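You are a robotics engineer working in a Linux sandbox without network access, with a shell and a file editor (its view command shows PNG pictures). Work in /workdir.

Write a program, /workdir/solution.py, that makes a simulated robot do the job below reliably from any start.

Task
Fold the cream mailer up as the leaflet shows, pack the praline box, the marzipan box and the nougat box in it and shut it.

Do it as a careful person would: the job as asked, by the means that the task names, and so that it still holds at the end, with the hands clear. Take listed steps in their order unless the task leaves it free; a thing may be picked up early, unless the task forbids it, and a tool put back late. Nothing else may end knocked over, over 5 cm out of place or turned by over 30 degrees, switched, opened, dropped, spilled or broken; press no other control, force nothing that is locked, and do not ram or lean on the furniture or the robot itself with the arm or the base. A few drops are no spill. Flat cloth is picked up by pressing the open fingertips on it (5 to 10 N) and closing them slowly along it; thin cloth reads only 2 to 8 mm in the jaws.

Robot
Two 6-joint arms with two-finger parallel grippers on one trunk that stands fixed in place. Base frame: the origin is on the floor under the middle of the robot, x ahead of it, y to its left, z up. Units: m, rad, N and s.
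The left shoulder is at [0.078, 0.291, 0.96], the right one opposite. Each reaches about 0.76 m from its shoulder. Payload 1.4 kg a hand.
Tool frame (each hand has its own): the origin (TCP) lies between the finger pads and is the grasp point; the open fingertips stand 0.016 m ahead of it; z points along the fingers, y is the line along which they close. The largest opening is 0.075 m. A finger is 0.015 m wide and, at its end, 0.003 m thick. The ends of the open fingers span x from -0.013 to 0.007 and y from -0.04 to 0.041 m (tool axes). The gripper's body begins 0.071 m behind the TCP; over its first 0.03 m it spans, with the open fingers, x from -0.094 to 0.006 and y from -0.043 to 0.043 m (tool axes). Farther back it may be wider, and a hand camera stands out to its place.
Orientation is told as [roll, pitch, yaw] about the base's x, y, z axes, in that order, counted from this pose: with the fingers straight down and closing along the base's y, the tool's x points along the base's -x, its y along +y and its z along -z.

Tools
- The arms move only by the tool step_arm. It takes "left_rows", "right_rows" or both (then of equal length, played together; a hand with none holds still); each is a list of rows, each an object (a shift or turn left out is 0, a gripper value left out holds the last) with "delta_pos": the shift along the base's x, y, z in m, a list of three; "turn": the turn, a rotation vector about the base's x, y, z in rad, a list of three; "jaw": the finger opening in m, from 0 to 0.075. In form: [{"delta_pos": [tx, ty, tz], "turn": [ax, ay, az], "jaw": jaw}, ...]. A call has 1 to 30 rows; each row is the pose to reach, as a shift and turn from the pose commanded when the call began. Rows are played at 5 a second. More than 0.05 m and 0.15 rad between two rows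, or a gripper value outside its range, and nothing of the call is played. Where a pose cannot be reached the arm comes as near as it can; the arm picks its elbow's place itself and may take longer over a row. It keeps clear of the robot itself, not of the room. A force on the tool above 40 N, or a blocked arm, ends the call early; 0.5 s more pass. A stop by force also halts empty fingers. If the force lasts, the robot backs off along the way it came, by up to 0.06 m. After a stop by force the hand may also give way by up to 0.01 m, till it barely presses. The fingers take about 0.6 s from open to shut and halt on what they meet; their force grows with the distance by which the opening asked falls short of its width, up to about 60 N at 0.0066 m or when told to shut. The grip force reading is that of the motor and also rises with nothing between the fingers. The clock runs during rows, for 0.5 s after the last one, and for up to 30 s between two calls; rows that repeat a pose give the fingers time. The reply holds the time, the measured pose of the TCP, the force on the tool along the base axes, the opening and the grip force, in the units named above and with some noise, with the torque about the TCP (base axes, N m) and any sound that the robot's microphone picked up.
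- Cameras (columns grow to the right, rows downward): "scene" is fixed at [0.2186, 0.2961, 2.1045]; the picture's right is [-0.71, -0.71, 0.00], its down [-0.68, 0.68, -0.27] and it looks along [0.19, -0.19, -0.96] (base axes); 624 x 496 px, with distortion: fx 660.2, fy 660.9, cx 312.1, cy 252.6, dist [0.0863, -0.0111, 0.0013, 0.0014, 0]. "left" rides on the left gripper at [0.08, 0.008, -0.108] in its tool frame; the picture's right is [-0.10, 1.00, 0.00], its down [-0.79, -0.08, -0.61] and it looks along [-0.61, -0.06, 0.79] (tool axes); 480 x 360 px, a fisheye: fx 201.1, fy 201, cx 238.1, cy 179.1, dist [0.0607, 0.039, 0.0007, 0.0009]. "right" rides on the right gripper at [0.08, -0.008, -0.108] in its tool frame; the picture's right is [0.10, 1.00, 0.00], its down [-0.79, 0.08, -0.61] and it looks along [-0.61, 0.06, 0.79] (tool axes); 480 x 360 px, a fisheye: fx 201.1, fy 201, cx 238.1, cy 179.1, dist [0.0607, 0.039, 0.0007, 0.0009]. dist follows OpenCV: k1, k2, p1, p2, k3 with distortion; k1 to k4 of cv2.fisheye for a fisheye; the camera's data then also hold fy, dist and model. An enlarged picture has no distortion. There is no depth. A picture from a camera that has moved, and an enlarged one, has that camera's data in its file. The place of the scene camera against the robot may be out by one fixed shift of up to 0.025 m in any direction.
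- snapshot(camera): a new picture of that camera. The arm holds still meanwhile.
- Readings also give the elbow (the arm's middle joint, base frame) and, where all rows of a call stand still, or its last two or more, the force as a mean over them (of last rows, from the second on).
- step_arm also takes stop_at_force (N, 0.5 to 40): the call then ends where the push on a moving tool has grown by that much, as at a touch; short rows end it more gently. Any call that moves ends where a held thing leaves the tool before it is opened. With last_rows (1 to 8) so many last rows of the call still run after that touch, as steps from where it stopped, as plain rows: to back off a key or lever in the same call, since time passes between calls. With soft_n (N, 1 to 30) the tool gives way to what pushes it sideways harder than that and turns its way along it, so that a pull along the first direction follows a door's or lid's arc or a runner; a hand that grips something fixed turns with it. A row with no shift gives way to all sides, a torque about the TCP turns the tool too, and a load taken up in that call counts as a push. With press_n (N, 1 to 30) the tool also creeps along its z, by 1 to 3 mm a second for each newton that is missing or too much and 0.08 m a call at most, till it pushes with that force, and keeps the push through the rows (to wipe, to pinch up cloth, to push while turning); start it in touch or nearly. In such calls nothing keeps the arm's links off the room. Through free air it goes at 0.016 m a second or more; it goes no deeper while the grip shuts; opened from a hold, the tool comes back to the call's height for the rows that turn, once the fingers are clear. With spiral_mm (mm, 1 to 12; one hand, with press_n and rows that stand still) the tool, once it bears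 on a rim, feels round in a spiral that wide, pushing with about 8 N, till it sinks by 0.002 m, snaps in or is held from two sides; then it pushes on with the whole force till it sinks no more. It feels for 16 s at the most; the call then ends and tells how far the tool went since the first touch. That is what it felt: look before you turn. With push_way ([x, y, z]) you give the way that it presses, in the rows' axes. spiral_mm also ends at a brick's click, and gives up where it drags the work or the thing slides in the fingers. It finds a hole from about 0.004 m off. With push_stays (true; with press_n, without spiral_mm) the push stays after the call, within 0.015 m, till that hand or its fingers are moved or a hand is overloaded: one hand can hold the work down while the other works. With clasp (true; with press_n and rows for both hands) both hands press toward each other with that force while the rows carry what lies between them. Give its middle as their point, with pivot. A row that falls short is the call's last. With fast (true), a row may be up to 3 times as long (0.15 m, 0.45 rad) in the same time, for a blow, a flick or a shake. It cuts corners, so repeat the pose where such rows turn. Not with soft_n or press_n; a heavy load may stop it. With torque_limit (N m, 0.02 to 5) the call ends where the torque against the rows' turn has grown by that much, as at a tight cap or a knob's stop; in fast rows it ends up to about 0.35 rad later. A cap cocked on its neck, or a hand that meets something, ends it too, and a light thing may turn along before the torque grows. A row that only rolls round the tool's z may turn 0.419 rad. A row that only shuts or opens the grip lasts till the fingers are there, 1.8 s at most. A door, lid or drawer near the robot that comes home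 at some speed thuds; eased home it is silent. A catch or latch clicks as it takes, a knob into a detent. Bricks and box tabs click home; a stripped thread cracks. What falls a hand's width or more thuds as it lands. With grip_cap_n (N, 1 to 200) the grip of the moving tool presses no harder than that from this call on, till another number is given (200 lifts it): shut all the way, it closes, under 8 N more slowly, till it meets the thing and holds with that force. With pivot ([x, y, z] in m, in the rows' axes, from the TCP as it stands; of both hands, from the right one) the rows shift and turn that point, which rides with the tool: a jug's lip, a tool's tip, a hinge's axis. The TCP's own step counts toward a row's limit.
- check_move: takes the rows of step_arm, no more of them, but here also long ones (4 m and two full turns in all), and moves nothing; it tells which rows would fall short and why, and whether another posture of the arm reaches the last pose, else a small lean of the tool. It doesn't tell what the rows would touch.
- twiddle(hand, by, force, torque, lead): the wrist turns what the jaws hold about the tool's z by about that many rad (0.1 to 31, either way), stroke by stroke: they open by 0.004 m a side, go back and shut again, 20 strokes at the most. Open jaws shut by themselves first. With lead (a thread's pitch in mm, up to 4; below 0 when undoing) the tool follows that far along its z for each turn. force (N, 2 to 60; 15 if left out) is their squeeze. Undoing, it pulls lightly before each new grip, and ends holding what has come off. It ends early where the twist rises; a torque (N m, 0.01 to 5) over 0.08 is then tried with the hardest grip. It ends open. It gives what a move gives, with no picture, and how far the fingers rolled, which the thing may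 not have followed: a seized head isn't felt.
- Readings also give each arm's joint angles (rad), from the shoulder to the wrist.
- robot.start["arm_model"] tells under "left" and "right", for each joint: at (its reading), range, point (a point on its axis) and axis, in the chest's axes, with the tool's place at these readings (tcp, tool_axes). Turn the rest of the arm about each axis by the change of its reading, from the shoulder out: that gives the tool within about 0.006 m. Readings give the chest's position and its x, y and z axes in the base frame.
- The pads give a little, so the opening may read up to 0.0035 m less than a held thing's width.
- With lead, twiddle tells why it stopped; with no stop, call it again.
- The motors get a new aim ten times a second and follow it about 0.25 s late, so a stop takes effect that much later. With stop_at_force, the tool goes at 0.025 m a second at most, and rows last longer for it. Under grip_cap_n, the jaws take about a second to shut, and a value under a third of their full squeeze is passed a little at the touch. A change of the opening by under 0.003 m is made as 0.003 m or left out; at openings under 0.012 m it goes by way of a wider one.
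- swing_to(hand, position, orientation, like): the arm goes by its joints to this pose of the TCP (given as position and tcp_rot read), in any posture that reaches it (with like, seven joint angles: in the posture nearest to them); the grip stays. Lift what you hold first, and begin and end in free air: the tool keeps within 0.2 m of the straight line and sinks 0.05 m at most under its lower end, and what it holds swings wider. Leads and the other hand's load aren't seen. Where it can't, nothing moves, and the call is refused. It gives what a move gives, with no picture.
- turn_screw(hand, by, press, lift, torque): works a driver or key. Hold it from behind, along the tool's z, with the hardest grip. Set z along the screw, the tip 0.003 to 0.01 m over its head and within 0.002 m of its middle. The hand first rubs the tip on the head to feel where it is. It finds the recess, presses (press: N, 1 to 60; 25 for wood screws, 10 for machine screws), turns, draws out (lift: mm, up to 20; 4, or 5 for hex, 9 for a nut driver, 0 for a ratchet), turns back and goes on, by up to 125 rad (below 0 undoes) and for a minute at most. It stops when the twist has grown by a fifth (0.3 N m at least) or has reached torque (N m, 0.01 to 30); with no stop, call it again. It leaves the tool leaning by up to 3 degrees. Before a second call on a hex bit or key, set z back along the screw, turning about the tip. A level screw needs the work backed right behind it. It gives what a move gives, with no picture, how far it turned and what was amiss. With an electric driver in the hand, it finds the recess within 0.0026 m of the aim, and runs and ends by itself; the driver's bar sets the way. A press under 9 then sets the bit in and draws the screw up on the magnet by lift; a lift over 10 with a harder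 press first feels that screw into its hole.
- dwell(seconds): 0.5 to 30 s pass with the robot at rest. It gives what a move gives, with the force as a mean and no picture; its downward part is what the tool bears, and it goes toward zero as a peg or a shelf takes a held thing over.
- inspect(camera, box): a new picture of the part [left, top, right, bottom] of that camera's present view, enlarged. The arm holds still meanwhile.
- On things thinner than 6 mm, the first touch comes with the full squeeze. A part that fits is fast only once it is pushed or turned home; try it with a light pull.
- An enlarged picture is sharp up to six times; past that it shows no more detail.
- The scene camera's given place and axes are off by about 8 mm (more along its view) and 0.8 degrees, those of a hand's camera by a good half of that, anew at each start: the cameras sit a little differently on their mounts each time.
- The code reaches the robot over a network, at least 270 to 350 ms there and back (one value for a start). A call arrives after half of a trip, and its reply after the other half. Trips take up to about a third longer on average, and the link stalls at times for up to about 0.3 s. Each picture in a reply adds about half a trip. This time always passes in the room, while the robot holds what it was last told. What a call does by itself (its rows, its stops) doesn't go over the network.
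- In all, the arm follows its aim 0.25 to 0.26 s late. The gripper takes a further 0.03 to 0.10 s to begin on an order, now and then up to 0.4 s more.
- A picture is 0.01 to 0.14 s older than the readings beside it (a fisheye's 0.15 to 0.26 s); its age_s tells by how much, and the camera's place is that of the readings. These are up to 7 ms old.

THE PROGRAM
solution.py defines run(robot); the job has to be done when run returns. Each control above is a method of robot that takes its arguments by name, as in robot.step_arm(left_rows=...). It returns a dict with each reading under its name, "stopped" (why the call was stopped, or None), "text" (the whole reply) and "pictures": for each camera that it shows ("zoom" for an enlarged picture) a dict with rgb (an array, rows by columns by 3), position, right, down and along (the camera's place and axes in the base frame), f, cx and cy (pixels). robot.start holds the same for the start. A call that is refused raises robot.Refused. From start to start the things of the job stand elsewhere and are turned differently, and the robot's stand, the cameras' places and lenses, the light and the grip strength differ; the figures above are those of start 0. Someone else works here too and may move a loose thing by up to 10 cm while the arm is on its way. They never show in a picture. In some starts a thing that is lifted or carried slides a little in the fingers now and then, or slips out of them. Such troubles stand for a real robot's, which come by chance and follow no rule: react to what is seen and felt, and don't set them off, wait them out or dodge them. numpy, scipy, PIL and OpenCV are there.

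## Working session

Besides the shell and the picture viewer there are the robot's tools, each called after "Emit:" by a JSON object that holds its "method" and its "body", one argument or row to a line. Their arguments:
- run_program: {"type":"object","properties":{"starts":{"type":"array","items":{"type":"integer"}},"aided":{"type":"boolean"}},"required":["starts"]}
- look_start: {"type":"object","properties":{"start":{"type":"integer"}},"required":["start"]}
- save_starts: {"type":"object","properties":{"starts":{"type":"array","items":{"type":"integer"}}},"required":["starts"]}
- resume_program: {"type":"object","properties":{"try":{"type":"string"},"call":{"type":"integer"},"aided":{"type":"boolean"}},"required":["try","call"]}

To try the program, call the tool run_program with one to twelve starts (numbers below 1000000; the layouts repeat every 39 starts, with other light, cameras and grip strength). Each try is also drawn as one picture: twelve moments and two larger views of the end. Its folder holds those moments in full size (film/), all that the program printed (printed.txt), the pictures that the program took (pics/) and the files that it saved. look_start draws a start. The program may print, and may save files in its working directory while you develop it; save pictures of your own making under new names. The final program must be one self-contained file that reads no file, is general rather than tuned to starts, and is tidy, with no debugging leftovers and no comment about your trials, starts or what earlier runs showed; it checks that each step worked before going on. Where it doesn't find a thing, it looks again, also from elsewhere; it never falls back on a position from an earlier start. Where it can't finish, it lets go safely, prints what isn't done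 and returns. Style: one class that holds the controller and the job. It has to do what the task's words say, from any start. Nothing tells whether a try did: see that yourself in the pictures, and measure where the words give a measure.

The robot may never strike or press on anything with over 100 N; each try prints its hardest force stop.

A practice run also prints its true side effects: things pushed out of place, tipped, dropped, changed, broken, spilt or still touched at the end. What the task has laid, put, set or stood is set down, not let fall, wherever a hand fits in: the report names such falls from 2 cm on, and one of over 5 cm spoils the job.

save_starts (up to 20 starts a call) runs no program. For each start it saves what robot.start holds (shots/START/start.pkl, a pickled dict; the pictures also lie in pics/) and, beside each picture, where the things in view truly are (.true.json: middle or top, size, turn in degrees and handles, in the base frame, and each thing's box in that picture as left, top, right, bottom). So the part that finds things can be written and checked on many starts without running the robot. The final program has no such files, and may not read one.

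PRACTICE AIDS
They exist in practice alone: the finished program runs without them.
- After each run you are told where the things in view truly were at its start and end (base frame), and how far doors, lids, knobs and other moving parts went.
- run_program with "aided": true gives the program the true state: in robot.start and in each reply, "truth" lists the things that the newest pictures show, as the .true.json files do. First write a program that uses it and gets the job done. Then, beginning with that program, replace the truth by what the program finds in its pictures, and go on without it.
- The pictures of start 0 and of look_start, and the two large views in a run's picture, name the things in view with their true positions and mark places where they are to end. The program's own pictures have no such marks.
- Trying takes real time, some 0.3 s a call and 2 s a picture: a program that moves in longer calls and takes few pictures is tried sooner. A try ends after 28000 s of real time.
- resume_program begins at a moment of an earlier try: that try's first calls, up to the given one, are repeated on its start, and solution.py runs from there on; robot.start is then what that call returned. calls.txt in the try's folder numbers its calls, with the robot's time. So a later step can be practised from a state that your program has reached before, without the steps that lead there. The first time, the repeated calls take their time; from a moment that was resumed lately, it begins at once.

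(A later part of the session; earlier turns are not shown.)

```bash
cd /workdir; sed -n 920,1540p dev/job.py | cut -c1-175 > /tmp/p2.txt; head -c 29000 /tmp/p2.txt
```

```text
    # ---- keeping clear ----

    def scene(self, folds, place=None, tip=("front", 0.0)):
        """The panels' frames with these crease angles, at this place, with the floor tipped up about a crease."""
        state = self.state.copy()
        state[PLACE] = state[PLACE] if place is None else place
        for name, angle in folds.items():
            state[FOLD][NAMES.index(name)] = np.radians(angle)
        (rots, shifts), k = self.frames(state), NAMES.index(tip[0])
        hinge, rot = rots[0] @ HINGES[k] + shifts[0], turn(-np.radians(tip[1]) * rots[0] @ AXES[k])
        return rot @ rots, hinge + (shifts - hinge) @ rot.T

    def body(self, hand, q, jaw):
        """Points on the hand and the forearm, and round the wrist those that only the other arm has to keep off."""
        place, axes = self.true_pose(hand, q)
        joints = self.forward(hand, q)[2]
        centres = np.r_[np.linspace(joints[2], joints[3], 6), joints[4:]]
        return np.r_[place + (HAND + jaw * HAND_SIDE) @ axes.T, (centres[:, None] + 0.042 * BALL).reshape(-1, 3),
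                     joints[4] + 0.058 * BALL.repeat(2, 0)]

    def obstacle(self, hand):
        return cKDTree(self.body(hand, self.last[hand]["q"], self.last[hand]["jaw"]))

    def room(self, points, scene, touch, other, least=-np.inf):
        """The least spare distance in mm, up to a roomy one. touch tells, by panel, how much of the fingers may meet it."""
        (rots, shifts), reach = scene, FROM_TIP[:len(points)]
        spare = min(ROOMY, (points[reach >= touch.get("table", 0), 2].min() - TABLE) * 1000 - 4)
        if other is not None and spare >= least:
            spare = min(spare, other.query(points[::2], eps=0.1, distance_upper_bound=(22 + ROOMY) / 1000)[0].min() * 1000 - 22)
        if spare < least:
            return spare
        heights = points @ rots[:, :, 2].T - (shifts * rots[:, :, 2]).sum(1)
        near, panel = np.nonzero((np.abs(heights) < (5 + ROOMY) / 1000) & (reach[:, None] >= [touch.get(name, 0) for name in NAMES]))
        local = np.einsum("ni,nij->nj", points[near] - shifts[panel], rots[panel])
        spare = np.hypot(look_up(GAPS, local, panel) / 2, local[:, 2] * 1000).min(initial=spare + 5) - 5
        low, high = points.min(0) - 0.025, points.max(0) + 0.025
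        for name, (centre, yaw, half) in self.blocks.items():
            extent = np.abs(frame := turn(UP * yaw)) @ half
            if (centre + extent > low).all() and (centre - extent < high).all():
                beyond = np.abs(frame.T @ (points[reach >= touch.get(name, 0)] - centre).T) - half[:, None]
                spare = min(spare, beyond.max(0).min() * 1000 - (3 if name in TREATS else 8))
        return spare

    def slack(self, hand, q):
        """How far the joints are from their stops, on a scale like that of the room."""
        limits = self.chain[hand]["limits"]
        stops = np.minimum(q - limits[:, 0], limits[:, 1] - q) - (0.1, 0.1, 0.2, 0.08, 0.15, 0.08)
        return min(70 * stops.min(), self.own_room(hand, q))

    def own_room(self, hand, q):
        """The spare distance in mm between the hand and its own upper arm."""
        if q[2] < 2.1:
            return ROOMY
        place, axes, joints, _ = self.forward(hand, q)
        upper = np.r_[np.linspace(joints[0] - 0.05 * UP, joints[1], 5), np.linspace(joints[1], joints[2], 10)]
        return cKDTree(upper).query(place + HAND[::3] @ axes.T)[0].min() * 1000 - 54

    def rehearse(self, hand, aims, other=None, least=0.0):
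        """The spare room at each aim, up to the first that cannot be taken, and the arm's points there."""
        q, spares, bodies, least, before = self.chain[hand]["rest"], [], [], max(least, 0) - self.daring, None
        for aim in aims:
            place = aim["point"] - aim["axes"] @ aim["at"]
            glove = place + (HAND + aim["jaw"] * HAND_SIDE) @ aim["axes"].T
            if aim["axes"][2, 2] > 0.35 or self.room(glove, aim["scene"], aim.get("touch", {}), other, least) < least:
                break
            q, possible = self.joints_for(hand, place, aim["axes"], q)
            if not possible or self.slack(hand, q) < -self.daring:
                break
            points = self.body(hand, q, aim["jaw"])
            steps = [points]
            if aim["scene"] is before:
                steps += list(np.linspace(bodies[-1], points, 2 + int(np.abs(points - bodies[-1]).max() / 0.011))[1:-1])
            spare, before = min(self.room(step, aim["scene"], aim.get("touch", {}), other) for step in steps), aim["scene"]
            if spare < -self.daring:
                break
            spares.append(min(spare, self.slack(hand, q)))
            bodies.append(points)
        return spares, bodies

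    def insist(self, plan, *given):
        """Make a plan that was found possible before, with a little less room to spare if need be."""
        try:
            return plan(*given)
        except Setback:
            self.daring = 4.0
            return plan(*given)
        finally:
            self.daring = 0.0

    def go_to(self, hand, aim):
        """Bring the hand to the aim through free air, by the shortest way that is clear."""
        def detours(axes):
            return [np.zeros(3), 0.06 * UP, -0.06 * axes[:, 2], 0.13 * UP, 0.08 * UP - 0.09 * axes[:, 2]]

        place, axes = self.true_pose(hand, self.last[hand]["q"])
        scene, other, best = self.scene({}), self.obstacle(OTHER[hand]), (np.inf, [dict(aim, swing=True)])
        middle = (place + aim["point"]) / 2
        vias = [None] + [np.array([middle[0] + x, middle[1] - SIGN[hand] * y, TABLE + z]) for x, y, z in VIAS]
        for via, (rise, fall) in product(vias, sorted(product(detours(axes), detours(aim["axes"])), key=np.linalg.norm)):
            if best[0] < 3 or via is not None and np.linalg.norm([rise, fall]) > 0.1:
                continue
            way = [dict(point=place + axes @ TIP + rise)] * bool(rise.any())
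            way += [] if via is None else [dict(point=via, axes=self.leant(hand, via), swing=True)]
            way += [dict(aim, point=aim["point"] + fall, swing=True)] + [aim] * bool(fall.any())
            try:
                rows = self.plan(hand, way, 30)
            except Setback:
                continue
            joints, cost = np.concatenate([np.linspace(a["q"], b["q"], 3)[1:] for a, b in zip(rows, rows[1:])]), 0.01 * len(rows)
            for i, q in enumerate(joints):
                wanted = min(1.5 * i, 1.5 * (len(joints) - 1 - i), 9)
                room = self.room(self.body(hand, q, rows[1 + i // 2]["jaw"]), scene, aim.get("touch", {}) if wanted < 9 else {}, other)
                cost += max(0, wanted - min(room, self.own_room(hand, q)))
                if cost > best[0]:
                    break
            else:
                best = (cost, way)
        if best[0] > 40: print('  tight way', hand, round(best[0], 0))
        self.travel({hand: best[1]})

    def get_to(self, hand, aim):
        """Go to the aim if there is one; gives whether the hand has come there."""
        try:
            if aim:
                self.go_to(hand, aim)
        except Setback:
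            return False
        return bool(aim)

    def vantage(self, hand, target, far, ahead, aside, spin=0):
        """An aim from which the open hand looks at the target from so far off, back and outward by about these angles, or None."""
        across, scene = unit(np.cross(target - self.chain[hand]["points"][0], UP)), self.scene({})
        for lean, squint in sorted(product((0, 8, -8, 16, -16, 24, -24, 32, 40), (0, 12, 24, 34)), key=lambda way: np.hypot(way[0], way[1] / 2)):
            line, axes = (turn(across * np.radians(lean)) @ turn(np.radians([SIGN[hand] * angle, -ahead, 0]))
                          @ turn(UP * np.radians(SIGN[hand] * spin)) @ DOWNWARD for angle in (aside, max(aside - squint, 0)))
            aim = dict(point=target - far * line[:, 2], axes=axes, at=TIP, jaw=0.075, scene=scene)
            if aim["point"][2] > TABLE + 0.08 and sum(self.rehearse(hand, [aim], self.obstacle(OTHER[hand]))[0]) > 8:
                return aim
        return None

    def park(self, hand, first=0):
        """Stand off to the hand's own side, with the camera on the mailer."""
        rots, shifts = self.scene({})
        middle = ((rots[EDGE_PANEL] @ EDGE_POINT[..., None])[..., 0] + shifts[EDGE_PANEL]).mean(0)
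        for way in (PARKS * 2)[first:]:
            if self.get_to(hand, self.vantage(hand, middle, *way)):
                return
        raise Setback(f"the {hand} hand finds no place to look from")

    # ---- keeping track of things ----

    def survey(self):
        """Find the blank, learn each arm's errors from pictures of it, and find what stands round it."""
        self.travel({hand: [self.lookout(0.3, -0.4 * SIGN[hand], 0)] for hand in HANDS})
        for hand in HANDS:
            self.calibrate(hand)
        self.take_bearings(self.snap("left"))
        views = []
        for spot in ((0.31, 0.3, -4), (0.4, 0.17, 35)):
            self.travel({"left": [self.lookout(*spot)]})
            views.append(self.snap("left"))
        self.table_edge = self.find_table_edge(views)
        leaflet = self.find_leaflet(views[-1])
        if leaflet:
            self.blocks["leaflet"] = leaflet
        self.park("left")
        for name in TREATS:
            if name not in self.blocks:
                self.find_treat(name)
        frame = turn(UP * self.blocks["marzipan box"][1])
        spots = np.array([self.blocks[name][0] for name in TREATS]) @ frame
        self.blocks["board"] = (frame @ np.r_[(spots.min(0) + spots.max(0))[:2] / 2, TABLE + BOARD / 2], self.blocks["marzipan box"][1],
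                                np.r_[np.ptp(spots, axis=0)[:2] / 2 + (0.043, 0.07), BOARD / 2])

    @staticmethod
    def lookout(x, y, lean):
        return dict(point=np.array([x, y, TABLE + 0.25]), axes=turn(np.radians([0, -lean, 0])) @ DOWNWARD, jaw=0.075, swing=True)

    def overview(self):
        """Roughly where the flat blank lies, by the scene camera or else by the left hand's."""
        found = []
        for spot in [None] + LOOKOUTS:
            if spot:
                self.travel({"left": [self.lookout(*spot)], "right": [self.lookout(0.3, -0.4, 0)]})
            found += [self.search_blank(self.snap(camera)) for camera in (("scene", "left") if spot else ("scene",))]
            score, place = max(found, key=lambda result: result[0])
            print('blank', round(score, 2), g(place * [1000, 1000, 57.3]), end=' ')
            if score > 0.3 - 0.03 * len(found):
                return place
        raise Setback("the mailer is nowhere to be seen")

    def calibrate(self, hand):
        """Picture the flat blank from several postures of the arm, until it has lain still meanwhile and the pictures fit."""
        for _ in range(4):
            self.state[PLACE] = before = self.overview()
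            views = []
            for way in SURVEY_WAYS:
                if self.get_to(hand, self.vantage(hand, self.world(np.array([0, 50, 0])) - (0.02, 0.04 * SIGN[hand], 0), *way)):
                    views.append(self.snap(hand))
            self.park(hand)
            views.insert(0, self.snap(hand))
            if self.apart(before, self.overview()) < 0.02:
                print(hand, len(views), 'seat', round(self.seat_camera(hand, views), 2), end=' ')
                self.loosen(50, 20)
                for _ in range(2):
                    views = [view for view in views if not self.take_bearings(view)]
                print()
                if len(views) < 3:
                    return
        raise Setback(f"the {hand} hand's pictures do not fit the blank")

    def take_bearings(self, view):
        """Refine the estimate on a picture of the flat blank, however far off the arm's errors still put it."""
        view["place"], view["axes"] = self.camera_pose(view, self.state)
        (score, place), before, start = self.search_blank(view, self.state[PLACE]), (self.state.copy(), self.cov.copy()), self.state.copy()
        if score > 0.1:
            start[PLACE] = place
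        fit = self.track([view], (16, 10, 6, 4, 2.5, 2), start)
        print(f'{score:.2f}/{fit:.2f}', end=' ')
        if fit < 0.5:
            self.state, self.cov = before
        return fit >= 0.5

    @staticmethod
    def apart(first, second):
        """How far two places of the mailer put its parts from each other."""
        return np.linalg.norm(np.r_[first[:2] - second[:2], 0.12 * wrapped(first[2] - second[2])])

    def locate(self, views, thorough=False):
        """Find the mailer's place and creases in these pictures, whether or not the last step came off. Gives the fit."""
        expected, found = (self.state.copy(), self.cov.copy()), []
        free = self.free()
        change = (self.state[FOLD] - self.seen) * free
        doubt = np.maximum(np.abs(change) / 2.5, np.radians(np.where(free, 5, 2.5)) * (np.abs(self.state[FOLD]) > 0.1))
        doubt = np.sqrt(np.maximum(doubt ** 2 - np.diag(self.cov)[FOLD], 0)) * [name not in self.latched for name in NAMES]
        chained = np.abs(change[PARENTS]).max() > 0.45
        for shift, yaw, share in ((6, 3, 1.0), (36, 10, 0.8)):
            for undone in (0, 0.5, 1) if chained else (0,):
                self.state, self.cov = expected[0].copy(), expected[1].copy()
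                self.state[FOLD] -= undone * change
                self.loosen(shift, yaw, np.degrees(doubt))
                fit = self.track(views, start=self.search(views))
                found.append((share * self.support(views, self.state).sum() - 8 * (undone > 0), fit, self.state, self.cov))
            _, fit, self.state, self.cov = max(found, key=lambda result: result[0])
            if fit > 0.55:
                break
        if fit < 0.3:
            self.state, self.cov = expected
            return fit
        if thorough:
            self.sweep(views)
        self.seen = self.state[FOLD].copy()
        self.rests.update({name: self.fold(name) for name, led in zip(NAMES, self.led()) if not led})
        rots, shifts = self.scene({})
        for hand, (name, _) in self.held.items():
            (place, axes), k = self.true_pose(hand, self.last[hand]["q"]), NAMES.index(name)
            self.held[hand] = name, ((place + axes @ TIP - shifts[k]) @ rots[k], rots[k].T @ axes)
        return fit

    def led(self):
        """Which creases lie between the floor and a pinched panel."""
        return CARRIES[:, [NAMES.index(name) for name, _ in self.held.values()]].any(1)

    def free(self):
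        return np.array([name not in self.latched for name in NAMES]) & ~self.led()

    def glance(self, hand):
        """Check on the mailer from where the hand is."""
        expected = self.state[PLACE].copy()
        if self.locate([self.snap(hand)]) < 0.2 or self.apart(expected, self.state[PLACE]) > 0.025:
            raise Setback("the mailer is not where it was")

    def look(self):
        """Stand off with the free hands and see how the mailer is, from elsewhere if need be."""
        free = sorted(set(HANDS) - set(self.held), key=lambda hand: self.pose(hand)[0][2])
        for first in range(len(PARKS)):
            for hand in free:
                self.park(hand, first)
            if self.locate([self.snap(hand) for hand in free], True) > 0.3:
                return
            self.loosen(20, 8, [10 * (name not in self.latched and abs(self.fold(name)) > 6) for name in NAMES])
        raise Setback("the mailer cannot be made out")

    def spot_treat(self, view, name):
        """Note where this picture shows a treat's box, if it does."""
        score, centre, yaw = self.search_treat(view, name, TABLE + 0.022)
        old = self.blocks.get(name)
        moved = old is not None and np.linalg.norm((centre - old[0])[:2]) > 0.02
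        height = TABLE + TREATS[name][2] + BOARD * (not moved) if moved or old is None else old[0][2]
        clear, centre, yaw = self.fit_treat([view], name, np.r_[centre[:2], height], yaw)
        print(f'{name[:3]} {score:.2f}/{clear:.2f}', end=' ')
        if score > 0.3 and clear > 0.35:
            self.blocks[name] = (centre, yaw, np.array(TREATS[name]))
            return True
        return False

    def find_treat(self, name):
        """Look for a treat's box where it was seen last, then all over the table; the other loose ones are noted too."""
        spots = [self.blocks[name][0][:2]] if name in self.blocks else []
        for x, y in spots + SEARCH_SPOTS:
            if self.get_to("right", self.vantage("right", np.array([x, y, TABLE]), 0.23, 12, 0)):
                view = self.snap("right")
                seen = [other for other in TREATS if other not in self.packed and self.spot_treat(view, other)]
                if name in seen:
                    return
        raise Setback(f"the {name} is nowhere to be seen")

    # ---- ways of handling the card ----

    def course(self, *stops, step=8):
        """Crease angles in small steps from the present ones through the stops."""
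        path = [{name: self.fold(name) for stop in stops for name in stop}]
        for stop in stops:
            start = path[-1]
            count = 1 + int(max(abs(angle - start[name]) for name, angle in stop.items()) / step)
            path += [{name: angle + (stop.get(name, angle) - angle) * (i + 1) / count for name, angle in start.items()}
                     for i in range(count)]
        return path

    def at_rest(self, path):
        """Where the creases spring back to after this course."""
        rests = {name: self.rests[name] for name in path[0]}
        for folds in path:
            for name, angle in folds.items():
                way = np.sign(angle - rests[name])
                if abs(angle - rests[name]) > ELASTIC:
                    rests[name] = way * max(way * rests[name], min(way * KEPT * (angle - way * ELASTIC), way * angle - ELASTIC))
        return rests

    def effort(self, name, aim, folds, rests, press):
        """The force and torque at a pinch that hold the creases bent and press the floor on the table."""
        (rots, shifts), point, rows, wanted = aim["scene"], aim["point"], [], []
        for k in np.flatnonzero(CARRIES[1:, NAMES.index(name)]) + 1:
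            hinge, axis = rots[k] @ HINGES[k] + shifts[k], rots[k] @ AXES[k]
            rows.append(np.r_[np.cross(axis, point - hinge), axis] / 0.01)
            bent = folds.get(NAMES[k], self.fold(NAMES[k])) - rests.get(NAMES[k], self.rests[NAMES[k]])
            wanted.append(SPRING[k] * np.radians(np.clip(bent, -YIELD, YIELD)) / 0.01)
        on_floor = np.block([[rots[0].T, np.zeros((3, 3))], [np.cross(rots[0].T, point - shifts[0]), rots[0].T]])
        spread = np.array([2, 2, 2, 0.25, 0.5, 0.15])
        rows = np.r_[rows, on_floor / spread[:, None], np.eye(6)[3:] / 0.4]
        return np.linalg.lstsq(rows, np.r_[wanted, 0, 0, -press / spread[2], np.zeros(6)])[0]

    @staticmethod
    def grasp(spot, into, side):
        """A pinch on the flat blank: the fingertips' spot and the tool's axes."""
        across = side * np.cross(UP, into)
        return np.array(spot), np.c_[across, np.cross(into, across), into]

    def pinches(self, name):
        """Ways to pinch a panel."""
        if name == "lid":
            for s, angle, v, side in product((1, -1), (0, 6, 12, 24, 36), (0.161, 0.169, 0.177), (1, -1)):
                yield self.grasp((s * 0.068, v, 0), (-s * cosd(angle), -sind(angle), 0), side)
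            return
        _, hinge, axis, outline = PANELS[name]
        outline, mask = np.array(outline) / 1000, MASKS[NAMES.index(name)]
        centre, out = (outline.min(0) + outline.max(0)) / 2, np.array([-axis[1], axis[0]])
        for angle in np.arange(-105, 106, 7.5):
            into = -turn(UP * np.radians(angle)) @ np.r_[out, 0]
            across = np.cross(UP, into)
            for share in (0, -0.14, 0.14, -0.28, 0.28):
                line = centre + across[:2] * share * np.ptp(outline @ across[:2]) - np.outer(np.arange(120) / 1000, into[:2])
                spot = line[np.argmin(covered(mask, line))] + 0.021 * into[:2]
                if covered(mask, spot + 0.008 * BALL[:, :2]).all() and (spot - np.array(hinge) / 1000) @ out > 0.018:
                    yield from (self.grasp(np.r_[spot, 0], into, side) for side in (1, -1))

    @staticmethod
    def on_panel(name, grasp, scene, jaw=0.0, back=0.0, **more):
        """An aim that rides with a panel, `back` behind the grasp along the fingers."""
        (spot, grip), rot, shift = grasp, scene[0][NAMES.index(name)], scene[1][NAMES.index(name)]
        return dict(point=rot @ (spot - back * grip[:, 2]) + shift, axes=rot @ grip, at=TIP, jaw=jaw, scene=scene,
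                    touch=dict.fromkeys([name] + [side + " wing" for side in HANDS if name == "lid"], 72), **more)

    def find_hold(self, hand, bodies, scenes, spots):
        """Aims for pressing the card down with the shut fingers, clear of the other arm's way."""
        other, best = cKDTree(np.concatenate(bodies + [self.obstacle(OTHER[hand]).data])), (-np.inf, None)
        for spot in spots:
            touch = {name: 14 for name, mask in zip(NAMES, MASKS) if covered(mask, np.array(spot) / 1000 + 0.02 * BALL[:, :2]).any()}
            touch["table"] = 14
            point = self.world(np.r_[spot, 4.0])
            away = (point - self.chain[hand]["points"][0])[:2]
            for way in HOLD_WAYS:
                cost = np.linalg.norm(np.subtract(spot, spots[0])) / 8 + max(0, np.hypot(*way[1:]) - 12) / 2.5
                axes = self.basis() @ self.attitude(*way)
                if 12 - cost <= best[0] or np.linalg.norm(away - 0.2 * axes[:2, 2]) > 0.52:
                    continue
                aim = dict(point=point, axes=axes, at=TIP, jaw=0.0, touch=touch)
                aims = [dict(aim, scene=scene) for scene in scenes[::-1]] + [dict(aim, point=point + h * UP, scene=scenes[0]) for h in (0.02, 0.05)]
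                spares = self.rehearse(hand, aims, other, best[0] + cost)[0]
                if len(spares) == len(aims) and min(spares) - cost > best[0]:
                    best = (min(spares) - cost, aim)
        if best[1] is None:
            raise Setback(f"the {hand} hand finds no spot to hold the mailer down")
        return best[1]

    def press(self, hand, aim, force):
        self.go_to(hand, dict(aim, point=aim["point"] + 0.05 * UP))
        self.move({hand: self.landing(aim, force)}, 15)

    @staticmethod
    def landing(aim, force):
        """Aims that set the fingertips down first and only then bear on them."""
        on = dict(aim, point=aim["point"] - 0.003 * UP, load=np.zeros(6))
        return [dict(on, point=aim["point"] + 0.01 * UP), dict(on, pace=4), dict(on, rows=2), dict(aim, load=np.r_[-force * UP, 0, 0, 0], rows=2)]

    def let_go(self, *hands):
        """Take pressing fingers off the card."""
        tips = {hand: place + axes @ TIP for hand in hands for place, axes in [self.pose(hand)]}
        self.move({hand: [dict(point=tip + 0.004 * UP), dict(point=tip + 0.05 * UP)] for hand, tip in tips.items()}, 15)

    def plan_grip(self, hand, name, start, scenes, bodies):
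        """The roomiest pinch on this panel that the hand can keep through the scenes, clear of the other arm's way."""
        other, best = cKDTree(np.concatenate(bodies + [np.zeros((1, 3))])), (0.0, None)
        for grasp in self.pinches(name):
            spares, bodies = self.rehearse(hand, [self.on_panel(name, grasp, scene, 0.003) for scene in scenes], other)
            come = len(spares) == len(scenes) and self.bodies(hand, [self.on_panel(name, grasp, start, OPEN, back) for back in (0, 0.022, self.clear_of(name))])
            if come:
                best = max(best, (min(come[0], *spares) + 300 * min(0.065, other.query(bodies[0])[0].min()), grasp), key=lambda way: way[0])
        if best[1] is None:
            raise Setback(f"the {hand} hand cannot take the {name}")
        return best[1]

    @staticmethod
    def clear_of(name):
        """How far behind a pinch the fingers are clear of the card."""
        return 0.085 if name == "lid" else 0.045

    def pinch(self, hand, name, grasp):
        self.go_to(hand, self.on_panel(name, grasp, self.scene({}), OPEN, self.clear_of(name)))
        self.glance(hand)
        scene = self.scene({})
        self.steer(hand, [self.on_panel(name, grasp, scene, OPEN, back) for back in (self.clear_of(name), 0)], pace=12)
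        self.held[hand] = name, grasp
        self.move({hand: [self.on_panel(name, grasp, scene, 0.008, rows=3, ease=True), self.on_panel(name, grasp, scene, rows=5)]}, trimmed=True)
        self.check_pinch(hand)

    def gripping(self, hand):
        return self.reading[hand + "_width"] > 0.001

    def check_pinch(self, hand):
        if not self.gripping(hand):
            raise Setback(f"the {hand} hand does not have the {self.held[hand][0]}")

    def holding(self, hand, scene, press=0.0, **more):
        return self.on_panel(*self.held[hand], scene, load=np.r_[-press * UP, 0, 0, 0], **more)

    def lead(self, hand, path, press=0.0, stay=0, heave=lambda folds: 0.0):
        """Lead the creases by the pinched panel along the course, as far as the hand reaches, and stay for so many seconds.

        press is the force on the floor, heave gives a downward force that the creases take on top of their own."""
        (name, grasp), aims = self.held[hand], []
        for count, folds in enumerate(path, 1):
            aim = self.on_panel(name, grasp, self.scene(folds), folds=folds)
            aims.append(dict(aim, load=self.effort(name, aim, folds, self.at_rest(path[:count]), press) - heave(folds) * np.r_[UP, 0, 0, 0]))
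        aims[1:] = takewhile(lambda aim: self.joints_for(hand, aim["point"] - aim["axes"] @ TIP, aim["axes"], self.last[hand]["q"])[1], aims[1:])
        self.move({hand: aims + [dict(aims[-1], rows=2 + 5 * stay)]}, 10)
        self.rests.update(self.at_rest(path[:len(aims)]))
        self.check_pinch(hand)

    def sprung(self):
        """Where the creases that a hand holds would rest without it."""
        return {name: self.rests[name] for name, led in zip(NAMES, self.led()) if led}

    def relax(self, hand):
        self.lead(hand, self.course(self.sprung()))

    def tow(self, hand, goal):
        """Draw the mailer over the table by the pinched panel."""
        places = self.route(goal)
        aims = [self.on_panel(*self.held[hand], self.scene({}, place), load=self.last[hand]["load"]) for place in places]
        self.move({hand: aims + [dict(aims[-1], rows=2)]}, 15)
        self.state[PLACE] = places[-1]
        self.check_pinch(hand)

    def release(self, hand):
        (name, grasp), scene = self.held.pop(hand), self.scene({})
        self.move({hand: [self.on_panel(name, grasp, scene, OPEN, rows=4), self.on_panel(name, grasp, scene, OPEN, self.clear_of(name))]}, 12)

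    # ---- moving the mailer ----

    def leeway(self, places):
        """For each place of the mailer, how far it keeps from the things round it, in mm."""
        card = self.edge_points(*self.scene({}, np.zeros(3)), UP, slice(None, None, 4))[0]
        points = (card[:, 0] + 1j * card[:, 1]) * np.exp(1j * places[:, 2:]) + places[:, :2] @ [[1], [1j]]
        spare = (np.minimum(points.real.mean(1) - 0.02, places[:, 0] + 0.03) - self.table_edge) * 1000
        for centre, yaw, half in self.blocks.values():
            near = (points - centre[:2] @ [1, 1j]) * np.exp(-1j * yaw)
            beside = np.maximum(np.abs(near.real) - half[0], np.abs(near.imag) - half[1])
            spare = np.minimum(spare, np.maximum(beside, card[:, 2] - centre[2] - half[2]).min(1) * 1000)
        return spare

    def suppose(self, places, plan):
        """The first of these places at which the plan can be made, and that plan."""
        state, last = self.state.copy(), dict(self.last)
        for place in places:
            self.state[PLACE] = place
            try:
                return place, plan()
            except Setback:
                continue
            finally:
                self.state, self.last = state.copy(), dict(last)
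        raise Setback("the hands find no place where they can work on the mailer")

    def places_near(self, x, y, yaw, inset=0.06):
        """Free places for the standing mailer, so far in from the table's edge; the nearest to this one first."""
        steps = np.array(list(product((0, -0.025, 0.025, -0.05), (0, 0.04, -0.04, 0.08, 0.12, 0.16, 0.2), (0, -10, 10, -20))))
        steps = steps[np.argsort(np.linalg.norm(steps / (0.025, 0.05, 9), axis=1), kind="stable")]
        places = (steps + (x, y, yaw)) * (1, 1, np.pi / 180)
        return places[(self.leeway(places) > 15) & (places[:, 0] > self.table_edge + inset)][:14]

    def flat_places(self):
        """Free places at which the right hand reaches the wing and can lead it over; the best first."""
        wanted = np.clip(self.table_edg
```

```bash
cd /workdir; tail -c +29001 /tmp/p2.txt; sed -n 1541,1862p dev/job.py
```

```text
e + 0.07, 0.335, 0.365)
        places = np.array([(x, y, np.radians(-107 - (x - 0.325) * 200)) for x in np.arange(0.315, 0.38, 0.01) for y in np.arange(0.16, 0.33, 0.02)])
        cost = np.hypot(2 * (places[:, 0] - wanted), places[:, 1] - 0.2) + 0.01 * np.maximum(25 - self.leeway(places), 0)
        return places[np.argsort(cost)[:8]]

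    def arrange(self, plan, places, within=np.inf):
        """Make the plan. If it cannot be made here, or not so near to one of the places, bring the mailer to the first that allows it."""
        for moves in range(10):
            here, others = self.state[PLACE].copy(), list(places())
            stay = moves > 4 or min((self.apart(here, place) for place in others), default=0) < within
            goal, made = self.suppose([here] + others if stay else others + [here], plan)
            if goal is here:
                return made
            self.bring(goal)
            self.look()
        raise Setback("the mailer does not come to where the hands can work on it")

    def bring(self, goal):
        """Take the mailer toward this place: by a wall or wing if one can be pinched, else by pressing on it."""
        scenes = [self.scene({}, place) for place in self.route(goal)[::-4]]
        ways = list(product(["front"] * (self.fold("front") > 50) + [side + " wing" for side in HANDS if self.fold("back") > 20], HANDS))
        for name, hand in ways:
            try:
                grasp = self.plan_grip(hand, name, self.scene({}), scenes, [])
            except Setback:
                continue
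            self.pinch(hand, name, grasp)
            self.tow(hand, goal)
            return self.release(hand)
        self.slide(self.route(goal))

    def route(self, goal):
        """Places in small steps from the blank's present one to the goal, round what is in the way."""
        start, best = self.state[PLACE].copy(), (np.inf, None)
        start[2] = goal[2] + wrapped(start[2] - goal[2])
        parts = np.linspace(0, 1, 13)[1:, None]
        for *shift, share in [(0, 0, 0.5)] + list(product(np.arange(-0.12, 0.121, 0.04), np.arange(-0.08, 0.161, 0.04), (0, 0.25, 0.5, 0.75, 1))):
            via = np.r_[(start[:2] + goal[:2]) / 2 + shift, start[2] + share * (goal[2] - start[2])]
            places = np.r_[[start], start + parts * (via - start), via + parts * (goal - via)]
            length = np.cumsum(np.r_[0, np.linalg.norm(np.diff(places, axis=0) * (1, 1, 0.15), axis=1)])
            if length[-1] < best[0]:
                spare = self.leeway(places)
                cost = length[-1] + 0.02 * np.maximum(min(25, spare[0], spare[-1]) - 3 - spare, 0).max()
                steps = np.linspace(0, length[-1], 2 + int(length[-1] / 0.012))
                if cost < best[0]:
                    best = (cost, np.array([np.interp(steps, length, column) for column in places.T]).T)
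        return best[1]

    def plan_slide(self, places):
        """Tracks for both hands' fingertips on the flat card, along as many of the places as they can follow."""
        spots = np.stack(np.meshgrid(np.arange(-0.2, 0.21, 0.02), np.arange(-0.1, 0.27, 0.02)), -1).reshape(-1, 2)
        raised = CARRIES[np.abs(self.state[FOLD]) > 0.15].any(0)
        flat = BLANK * (GAPS[raised].min(0, initial=255) > 60)
        spots = spots[covered(flat, spots[:, None] + 0.016 * BALL[:, :2]).all(1)] @ [1, 1j]
        turns, middles = np.exp(1j * places[:, 2:]), places[:, :2] @ [[1], [1j]]
        tracks = spots * turns + middles
        travel = np.abs(tracks - tracks[0])
        tracks += (SLIP + 0.01 / (travel + 0.015)) * (tracks - tracks[0])
        under = (tracks - middles) / turns
        doubt = 0.01 + 0.15 * travel[..., None, None]
        astray = ~covered(flat, np.stack([under.real, under.imag], -1)[:, :, None] + doubt * BALL[:, :2]).all(-1)
        strain = {}
        for hand in HANDS:
            far = np.abs(tracks - self.chain[hand]["points"][0][:2] @ [1, 1j])
            strain[hand] = np.max([(far - 0.44) / 0.16, (0.32 - far) / 0.08, astray * 2.0,
                                   (max(0.28, self.table_edge + 0.02) + 0.03 - tracks.real) / 0.03], 0)
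        apart = tracks[:, :, None] - tracks[:, None]
        worst = np.maximum(np.maximum(strain["left"][:, :, None], strain["right"][:, None]),
                           np.maximum((0.27 - np.abs(apart)) / 0.08, (0.22 - apart.imag) / 0.1))
        worst, scene = np.maximum.accumulate(worst), self.scene({})
        for count in range(np.sum(worst.min((1, 2)) < 1), 1, -1):
            for pair in np.argsort(worst[count - 1], axis=None)[:min(8, np.sum(worst[count - 1] < 1))]:
                ways = {hand: [dict(point=point, axes=self.leant(hand, point), at=TIP, jaw=0.0, scene=scene, touch=dict.fromkeys(NAMES + ["table"], 30))
                               for track in tracks[:count, pick] for point in [np.array([track.real, track.imag, TABLE + 0.004])]]
                        for hand, pick in zip(HANDS, np.unravel_index(pair, worst.shape[1:]))}
                arms = [[self.bodies(hand, [ways[hand][k]]) for hand in HANDS] for k in (0, count // 2, -1)]
                if all(left and right and cKDTree(left[1][0]).query(right[1][0])[0].min() > 0.045 for left, right in arms):
                    return ways
        raise Setback("the hands cannot both reach the blank")

    def slide(self, places, force=8.0):
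        """Press the blank with both hands and draw it along."""
        ways = self.plan_slide(places)
        for hand in sorted(HANDS, key=lambda hand: -self.obstacle(OTHER[hand]).query(ways[hand][0]["point"] + 0.1 * UP)[0]):
            self.go_to(hand, dict(ways[hand][0], point=ways[hand][0]["point"] + 0.04 * UP))
        self.move({hand: self.landing(way[0], force) for hand, way in ways.items()}, 15)
        for way in ways.values():
            for aim, step in zip(way, np.gradient([aim["point"] for aim in way], axis=0)):
                aim["load"] = np.r_[force * (0.4 * unit(step + 1e-9) - UP), 0, 0, 0]
        self.move({hand: way + [dict(way[-1], rows=2), dict(way[-1], load=np.r_[-force * UP, 0, 0, 0], rows=2)]
                   for hand, way in ways.items()})
        self.let_go(*HANDS)
        goal = places[len(ways["left"]) - 1]
        self.loosen(500 * self.apart(places[0], goal) ** 0.5 / 12, 5)
        self.state[PLACE] = goal

    def leant(self, hand, point):
        """Fingers down, with the wrist leant toward the shoulder by as much as the distance asks."""
        way = point - self.chain[hand]["points"][0]
        lean = np.interp(np.hypot(*way[:2]), (0.4, 0.48, 0.62), (0, 8, 36))
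        return turn(UP * np.arctan2(way[1], way[0])) @ turn(np.radians([0, -lean, 0])) @ DOWNWARD

    # ---- the back and front walls ----

    def by_flap(self, name, axes, far, height, jaw=28, force=(0, 0), aside=0.0, **more):
        """An aim for the outer fingertip, so far out from a flat flap's crease and so high."""
        out, _, middle = outer_edge(name)
        return self.aim(middle + far * out + height * UP + aside * np.cross(UP, out), axes, jaw,
                        force[0] * out + force[1] * UP, at=(0, jaw / 2 * np.sign(axes[:, 1] @ out), 16),
                        scene=self.scene(more.get("folds", {})), touch={name: 70, "table": 12}, **more)

    def lift_by_edge(self, hand, name, axes, push):
        """Press one fingertip against a flat flap's cut edge and raise the flap by friction."""
        reach = outer_edge(name)[1]
        self.move({hand: [self.by_flap(name, axes, reach + 7, 25), self.by_flap(name, axes, reach + 7, 0, force=(0, -3), pace=5),
                          self.by_flap(name, axes, reach + 7, 0, force=(0, -3), rows=2),
                          self.by_flap(name, axes, reach, 0, force=(-push, -4), rows=5, most=FARTHEST_PUSH)]})
        hinge, out, angle, extra = self.by_flap(name, axes, 0, 1.5), self.basis() @ outer_edge(name)[0], 0, 1.5
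        for _ in range(9):
            goal, way = angle + 14, angle + 7
            aim = self.by_flap(name, axes, reach * cosd(goal), 1 + reach * sind(goal), rows=3, most=FARTHEST_PUSH, force=(
                -push * cosd(way) - extra * sind(way), -push * sind(way) + extra * cosd(way)))
            self.move({hand: [aim]})
            place, rot = self.pose(hand)
            offset = (place + rot @ aim["at"] - hinge["point"]) * 1000
            angle = np.degrees(np.arctan2(offset[2] - 2, offset @ out))
            extra = np.clip(extra + (goal - angle - 3) / 10, 0.5, 4.5)
            self.peak(hand, name, {name: angle})
            if angle > 43 or np.hypot(offset[2], offset @ out) < reach - 9:
                break
        angle = np.clip(angle, 20, 55)
        self.set_folds(self.at_rest([{name: angle}]))
        self.move({hand: [self.by_flap(name, axes, (reach + 3) * cosd(angle), (reach + 3) * sind(angle), rows=3),
                          self.by_flap(name, axes, reach + 8, 35)]}, 10)

    def push_over(self, name, axes, first, last, aside=0.0):
        """Aims that hook one finger under a slightly raised flap and carry its edge round the crease."""
        out, reach, _ = outer_edge(name)
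        lean = np.degrees(np.arctan2(-axes[:, 2] @ out, -axes[2, 2]))

        def at(angle, gap, pushing):
            turned = min(angle + lean, 90)
            far, beside = reach - 13 * sind(turned), 13 * cosd(turned) + 1.5 * sind(turned)
            force = pushing * SPRING[NAMES.index(name)] * np.radians(min(angle - first + 5, YIELD)) / far * 1000
            return self.by_flap(name, axes, far * cosd(angle) + beside * sind(angle) + gap, 1.5 + far * sind(angle) - beside * cosd(angle),
                                32, (-force * sind(angle), force * cosd(angle)), aside, pace=7, folds={name: angle})

        rest = self.at_rest([{name: last}])[name]
        come = [self.by_flap(name, axes, reach * cosd(first) + 8, reach * sind(first) + 15, 32, aside=aside, folds={name: first}), at(first, 9, 0)]
        work = [at(angle, -2 * cosd(min(angle + lean, 90)), 1) for angle in np.linspace(first, last, 2 + int((last - first) / 8))]
        leave = [at(angle, 0, 0.5 * (angle > rest + 11)) for angle in np.linspace(last, rest, 2 + int((last - rest) / 12))[1:]]
        leave += [at(rest, 10, 0), self.by_flap(name, axes, reach * cosd(rest) + 12, reach + 20, 32, aside=aside, folds={name: rest})]
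        return come, work, leave

    def bodies(self, hand, aims, other=None):
        """The least spare room along these aims and the arm's points, or None where one cannot be taken."""
        spares, bodies = self.rehearse(hand, aims, other)
        return (min(spares), bodies) if len(spares) == len(aims) else None

    def wing_axes(self, aims_for, leans):
        """The right tool's axes, as upright as may be, with which one pad faces the flat wing's outer edge."""
        best = (-np.inf, None, None)
        for lean_u, lean_v, heading in product((10, 14, 18), leans, (0, 10, -10)):
            cost = (lean_u - 10) / 1.5 + abs(lean_v + 14) / 6 + abs(heading) / 3
            if 12 - cost > best[0]:
                axes = self.attitude(heading, lean_u, lean_v)
                found = self.bodies("right", aims_for(axes))
                if found and found[0] - cost > best[0]:
                    best = (found[0] - cost, axes, found[1])
        if best[1] is None:
            raise Setback("the right hand cannot get at the wing")
        return best[1:]

    def plan_wing(self):
        name = "right wing"
        lift, first = self.wing_axes(lambda axes: [self.by_flap(name, axes, outer_edge(name)[1] + 9, 2), self.by_flap(name, axes, 36, 42)], (-14, -19, -6))
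        push, second = self.wing_axes(lambda axes: sum(self.push_over(name, axes, 20, WING_UP), [])[::2], (-14, -20, -26, -32, -38, -6))
        hold = self.find_hold("left", first + second, [self.scene({name: 0}), self.scene({name: WING_UP})], [(-50, 181), (-35, 181), (-65, 181)])
        self.set_folds({name: 50})
        self.plan_back()
        return lift, push, hold

    def raise_wing(self):
        """Lift the right wing by its edge and push it up, so that there is something to take the blank by."""
        name, (lift, push, hold) = "right wing", self.arrange(self.plan_wing, self.flat_places, 0.014)
        print('wing',-100*lift[:,2],-100*push[:,2],'hold',self.local(hold['point']),np.degrees(np.arccos(-hold['axes'][2,2])))
        self.press("left", hold, 18)
        for force in [*np.roll((8, 9, 10, 6, 7), self.tries["raising the wing"] - 1)[:4], None]:
            self.go_to("right", self.by_flap(name, lift, outer_edge(name)[1] + 7, 25))
            self.glance("right")
            if self.fold(name) > 13:
                break
            if force is None:
                raise Setback("the wing slips off the fingertip")
            self.lift_by_edge("right", name, lift, force)
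        come, work, leave = self.push_over(name, push, self.fold(name), WING_UP)
        self.steer("right", come)
        self.move({"right": work + [dict(work[-1], rows=3)]}, trimmed=True)
        self.peak("right", name, {name: WING_UP})
        self.move({"right": leave})
        self.let_go("left")

    def plan_back(self):
        """The pinch on the right wing that leads the back wall farthest over, its course, and the left hand's hold."""
        name, ears = "right wing", [side + " back ear" for side in HANDS]
        stops = [{"back": back, "lid": lid, name: wing} | dict.fromkeys(ears, min(ear, self.fold(ears[0]), 0))
                 for back, lid, wing, ear in BACK_COURSE if back > self.fold("back") + 15]
        path = self.course(*stops, step=7)
        scenes, found = [self.scene(folds) for folds in path], []
        for grasp in self.pinches(name):
            aims = [self.on_panel(name, grasp, scenes[0], OPEN, back) for back in (0, 0.022, 0.045)]
            spares, bodies = self.rehearse("right", aims + [self.on_panel(name, grasp, scene, 0.003) for scene in scenes])
            if len(spares) > 3 and path[len(spares) - 4]["back"] > 152:
                found.append((len(spares) - 3, min(spares[:-1]) + np.mean(spares), grasp, bodies))
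        if not found:
            raise Setback("the right hand cannot lead the back wall over")
        count, _, grasp, bodies = max(found, key=lambda way: way[:2])
        return grasp, path[:count], self.find_hold("left", bodies, scenes[:count:3] + [scenes[count - 1]], FLOOR_SPOTS)

    def raise_back(self):
        """Lead the back wall far over by the wing, with the lid kept up, so that it springs back to upright."""
        grasp, path, hold = self.arrange(self.plan_back, self.flat_places)
        print('back', path[-1]['back'], grasp[0] * 1000, grasp[1][:, 2], self.local(hold['point']))
        self.press("left", hold, 12)
        self.pinch("right", "right wing", grasp)
        self.lead("right", path, 5, 1, lambda folds: np.interp(folds["back"], (126, 136), (0, 12)))
        self.peak("right", "", path[-1])
        if self.pose("right")[0][2] - self.true_pose("right", self.last["right"]["q"])[0][2] > 0.005:
            self.lead("right", self.course({"back": self.fold("back")}), 5, 1, lambda folds: 18)
        self.reading = self.robot.dwell(seconds=28)
        self.peak("right", "", path[-1])
        self.relax("right")
        self.set_folds({side + " back ear": self.rests[side + " back ear"] for side in HANDS})
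        self.let_go("left")
        self.park("left")
        if self.fold("front") < 20:
            return self.crease_front()
        self.release("right")

    def plan_crease(self, grasp):
        """Aims that swing the floor up by the wing about the front wall's crease, and the left hand's hold on that wall."""
        angles = np.linspace(0, 75, 11)
        aims = [self.on_panel("right wing", grasp, self.scene({"front": a}, tip=("front", a)), 0.003) for a in angles]
        bodies = self.rehearse("right", aims)[1]
        if len(bodies) < 10:
            raise Setback("the floor cannot be swung up")
        aims = aims[:len(bodies)]
        spots = [(u, v) for u in (-40, -65, -15) for v in (-72, -82)]
        return aims, angles[len(aims) - 1], self.find_hold("left", bodies, [aim["scene"] for aim in aims[::3] + aims[-1:]], spots)

    def crease_front(self):
        """Hold the front wall down and swing the floor up by the wing, so that the wall stays a little raised."""
        def plan(start):
            tipped = [self.scene({"front": a}, tip=("front", a)) for a in (0, 35, 68)]
            grasp = self.held["right"][1] if self.held else self.plan_grip("right", "right wing", start, tipped, [])
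            self.last["right"] = dict(q=self.joints_at("right", self.on_panel("right wing", grasp, tipped[0])), jaw=0.003)
            self.plan_crease(grasp)
            self.set_folds({"front": 31})
            self.plan_push()
            return grasp

        def plan_from_here():
            start = self.scene({})
            return self.suppose(self.places_near(0.42, 0.2, -92, 0.095), lambda: plan(start))

        place, grasp = plan_from_here() if self.held else self.arrange(plan_from_here, lambda: self.places_near(0.42, 0.2, -92, 0.095))
        if not self.held:
            self.pinch("right", "right wing", grasp)
        self.tow("right", place)
        self.look()
        aims, peak, hold = self.insist(self.plan_crease, self.held["right"][1])
        print('crease', place * [1000, 1000, 57.3], peak, self.local(hold['point']),-100*hold['axes'][:,2]@self.basis())
        self.press("left", hold, 16)
        aims = [dict(aim, jaw=0.0, load=np.r_[aim["scene"][0][0][:, 2] * 3 * i / 10, 0, 0, 0]) for i, aim in enumerate(aims)]
        self.move({"right": aims + [dict(aims[-1], rows=10)]}, 12)
        self.peak("right", "front", {"front": peak})
        self.set_folds(self.at_rest([{"front": peak}]))
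        self.move({"right": [dict(aim, load=np.zeros(6)) for aim in aims[:3:-1]]}, 15)
        self.move({"right": [dict(aims[0], load=np.zeros(6))],
                   "left": [dict(point=hold["point"] + step) for step in ((0, 0, 0.005), (-0.02, 0, 0.07))]}, 15)
        self.release("right")

    def plan_push(self):
        """The left hand's pinch on the front wall, the angle to which it pushes the wall up for that, and the right hand's hold."""
        found = []
        for slant, angle in product((-12, 0, 8, 16, 24), (62, 69, 76)):
            grasp = self.grasp((-0.03, -0.098, 0), (sind(slant), cosd(slant), 0), 1)
            aims = sum(self.push_aims(grasp, angle), [])[::2]
            clear = self.bodies("left", aims)
            if clear and (last := self.farthest("left", "front", grasp, angle)) > 108:
                found.append((clear[0] + (slant - angle) / 4 + min(last, 118) / 2, grasp, angle, aims, clear[1]))
        for _, grasp, angle, aims, bodies in sorted(found, key=lambda way: -way[0])[:3]:
            try:
                spots = [(u, v) for u in (40, 52, 64) for v in (4, 16, -8)]
                return grasp, angle, self.find_hold("right", bodies, [aims[0]["scene"], aims[-1]["scene"]], spots)
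            except Setback:
                continue
        raise Setback("the hands find no way to push the front wall over")

    def push_aims(self, grasp, angle):
        axes = self.basis().T @ self.on_panel("front", grasp, self.scene({"front": angle}))["axes"]
        return self.push_over("front", axes, self.fold("front"), angle, 1000 * grasp[0][0])[:2]

    def farthest(self, hand, name, grasp, first):
        """The angle up to which the hand can lead a panel by this pinch."""
        return first + 6 * len(self.rehearse(hand, (self.on_panel(name, grasp, self.scene({name: angle}), 0.003) for angle in range(first + 6, 150, 6)))[0])

    def push_front(self):
        """Push the front wall up between the fingers, pinch it and lead it over, so that it stays up."""
        grasp, angle, hold = self.arrange(self.plan_push, lambda: self.places_near(0.42, 0.2, -92))
        print('front',grasp[1][:,2],angle,self.farthest("left", "front", grasp, angle),'hold',self.local(hold['point']),-100*hold['axes'][:,2]@self.basis())
        self.press("right", hold, 20)
        self.go_to("left", self.push_aims(grasp, angle)[0][0])
        self.glance("left")
        come, work = self.push_aims(grasp, angle)
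        self.steer("left", come)
        self.move({"left": work, "right": [dict(hold, load=np.r_[-20 * UP - aim["load"][:3], 0, 0, 0]) for aim in work]}, trimmed=True)
        self.peak("left", "front", work[-1]["folds"])
        self.held["left"], scene = ("front", grasp), self.scene({})
        self.rests.update(self.at_rest([work[-1]["folds"]]))
        self.move({"left": [self.on_panel("front", grasp, scene, jaw, load=work[-1]["load"], rows=5, ease=jaw > 0) for jaw in (0.008, 0.0)]}, trimmed=True)
        self.check_pinch("left")
        self.lead("left", self.course({"front": angle}), 5)
        self.let_go("right")
        self.park("right")
        self.lead("left", self.course({"front": self.farthest("left", "front", grasp, angle)}), 5, 2)
        self.peak("left", "front", {})
        self.relax("left")
        self.release("left")

    # ---- the ears and the sides ----

    def thread(self, hand, station, keys, ways):
        """The tool's axes by angle, clear of everything and changing little; station gives the aims for an angle and axes."""
        costs, axes = np.array([way[0] for way in ways]), np.array([way[1] for way in ways])
        apart = np.arccos(np.clip((np.einsum("aij,bij->ab", axes, axes) - 1) / 2, -1, 1))
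        apart = np.where(apart < 0.62, 5 * apart + 8 * apart ** 2, np.inf)
        tolls, near, other = np.full((len(keys), len(ways)), np.inf), np.ones(len(ways), bool), self.obstacle(OTHER[hand])
        for toll, key in zip(tolls, keys):
            for k in np.flatnonzero(near):
                aims = station(key, axes[k])
                if clear := self.bodies(hand, aims, other):
                    toll[k] = costs[k] + (ROOMY - clear[0]) ** 2 / ROOMY + aims[0]["cost"]
            near = (apart[toll < np.inf] < np.inf).any(0)

        @cache
        def blocked(i, first, second):
            turning = Slerp(keys[i:i + 2], Rotation.from_matrix(axes[[first, second]]))
            return not self.bodies(hand, [station(angle, turning(angle).as_matrix())[0] for angle in np.linspace(*keys[i:i + 2], 7)[1:-1]], other)

        links = np.array([apart] * (len(keys) - 1))
        for _ in range(300):
            total, before = tolls[0], []
            for link, toll in zip(links, tolls[1:]):
                sums = total[:, None] + link
                total, before = sums.min(0) + toll, [sums.argmin(0)] + before
            if total.min() == np.inf:
                break
            picks = [total.argmin()]
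            for best in before:
                picks.insert(0, best[picks[0]])
            faults = [link for link in zip(range(len(links)), picks, picks[1:]) if blocked(*link)]
            if not faults:
                return Slerp(keys, Rotation.from_matrix(axes[picks]))
            links[tuple(np.transpose(faults))] = np.inf
        raise Setback(f"the {hand} hand finds no way round")

    def touching(self, name, spot, axes, scene, gap=0.0, force=0.0, back=0.0, **more):
        """An aim that sets the shut fingertips against this spot of a panel's outer face; it costs if their flanks touch first."""
        rot, shift, axes = scene[0][NAMES.index(name)], scene[1][NAMES.index(name)], self.basis() @ axes
        depth = (HAND - TIP) @ axes.T @ rot[:, 2]
        tip, flank = depth[HAND[:, 2] > 0.015].max(), depth[HAND[:, 2] > 0.004].max()
        return dict(point=rot @ np.r_[np.array(spot) / 1000, -HALF_CARD - gap / 1000 - tip] + shift - back * axes[:, 2], axes=axes, at=TIP,
                    jaw=0.0, load=np.r_[force * rot[:, 2], 0, 0, 0], scene=scene, cost=2000 * (flank - tip),
                    touch={part: 24 for part in NAMES if name in (part, PANELS[part][0])}, **more)

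    def swayed(self, name, angle):
        """The creases' angles while a flap is pushed round: a back wall that nothing holds goes along with its ear."""
        if "back ear" not in name or "back" in self.latched:
            return {name: angle}
        back = self.fold("back")
        return {name: angle, "back": back + (np.interp(angle, (70, 130), (90, min(back, 77))) - back) * min(1, abs(angle - self.fold(name)) / 20)}

    def plan_swing(self, hand, name, last):
        """The tool's axes, by the flap's angle, for pushing it round its crease with the shut fingertips."""
        first, spot, scene = self.fold(name), self.push_spot(hand, name), cache(lambda angle: self.scene(self.swayed(name, angle)))
        ways = [(np.hypot(lean_u, lean_v) / 30, self.attitude(heading, SIGN[hand] * lean_u, lean_v))
                for heading in range(-120, 121, 30) for lean_u in (0, 15, 28, 40, 52, 66) for lean_v in (-54, -38, -24, -12, 0, 12)]

        def station(angle, axes):
            if angle == first:
                return [dict(self.touching(*spot, axes, scene(angle), 19, back=back), touch={}) for back in (0, 0.02, 0.045)]
            return [self.touching(*spot, axes, scene(angle))]

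        return self.thread(hand, station, np.linspace(first, last, 2 + int((last - first) / 24)), ways)

    def push_spot(self, hand, name):
        """The panel, and the spot on it, by which this hand pushes a crease round. The back wall goes along with a flat wing."""
        panel = hand + " wing" if name == "back" and self.fold(hand + " wing") < 25 else name
        u, v = PUSH_SPOTS[panel.removeprefix(hand + " ")]
        return panel, np.array([SIGN[hand] * u, v])

    def swing_aims(self, hand, name, turning, last):
        first, spot, rest = self.fold(name), self.push_spot(hand, name), self.at_rest([{name: last}])[name]
        push = SPRING[NAMES.index(name)] * np.radians(YIELD) / ((spot[1] - PANELS[name][1]) @ outer_edge(name)[0][:2] / 1000)
        hold = self.holding(OTHER[hand], self.scene({}), 6)

        def at(angle, gap=0.0, share=0.0, back=0.0, sway=last):
            axes, folds = turning(np.clip(angle, *turning.times[[0, -1]])).as_matrix(), self.swayed(name, sway) | {name: angle}
            aim = self.touching(*spot, axes, self.scene(folds), gap, share * push, back, folds=folds, pace=9)
            force, outward = aim["load"][:3], aim["scene"][0][NAMES.index(name)] @ outer_edge(name)[0]
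            return dict(aim, firm=outward if share else None, partner=dict(hold, load=hold["load"] - np.r_[force, np.cross(aim["point"] - hold["point"], force)]))

        work = [at(angle, 0, min(1, (angle - first) / YIELD), sway=angle) for angle in np.linspace(first, last, 2 + int((last - first) / 11))]
        leave = [at(last + (rest - last) * part, 0, 1 - part) for part in np.linspace(0.2, 1, 5)] + [at(rest, 8), at(rest, 8, back=0.05)]
        return [at(first, 19, back=0.045, sway=first), at(first, 19, sway=first)], work, leave

    def swing_flap(self, hand, name, last):
        turning = self.insist(self.plan_swing, hand, name, last)
        print('swing',name,*[g(-100*r[:,2]) for r in turning(turning.times).as_matrix()])
        self.go_to(hand, self.swing_aims(hand, name, turning, last)[0][0])
        self.glance(hand)
        come, work, leave = self.swing_aims(hand, name, turning, last)
        self.steer(hand, come)
        self.steer(hand, work, chunk=4, trimmed=True)
        self.peak(hand, name, work[-1]['folds'])
        self.move({hand: leave, OTHER[hand]: [aim["partner"] for aim in leave]})
        self.check_pinch(OTHER[hand])

    def roll_aims(self, side, along, lean_v, under):
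```

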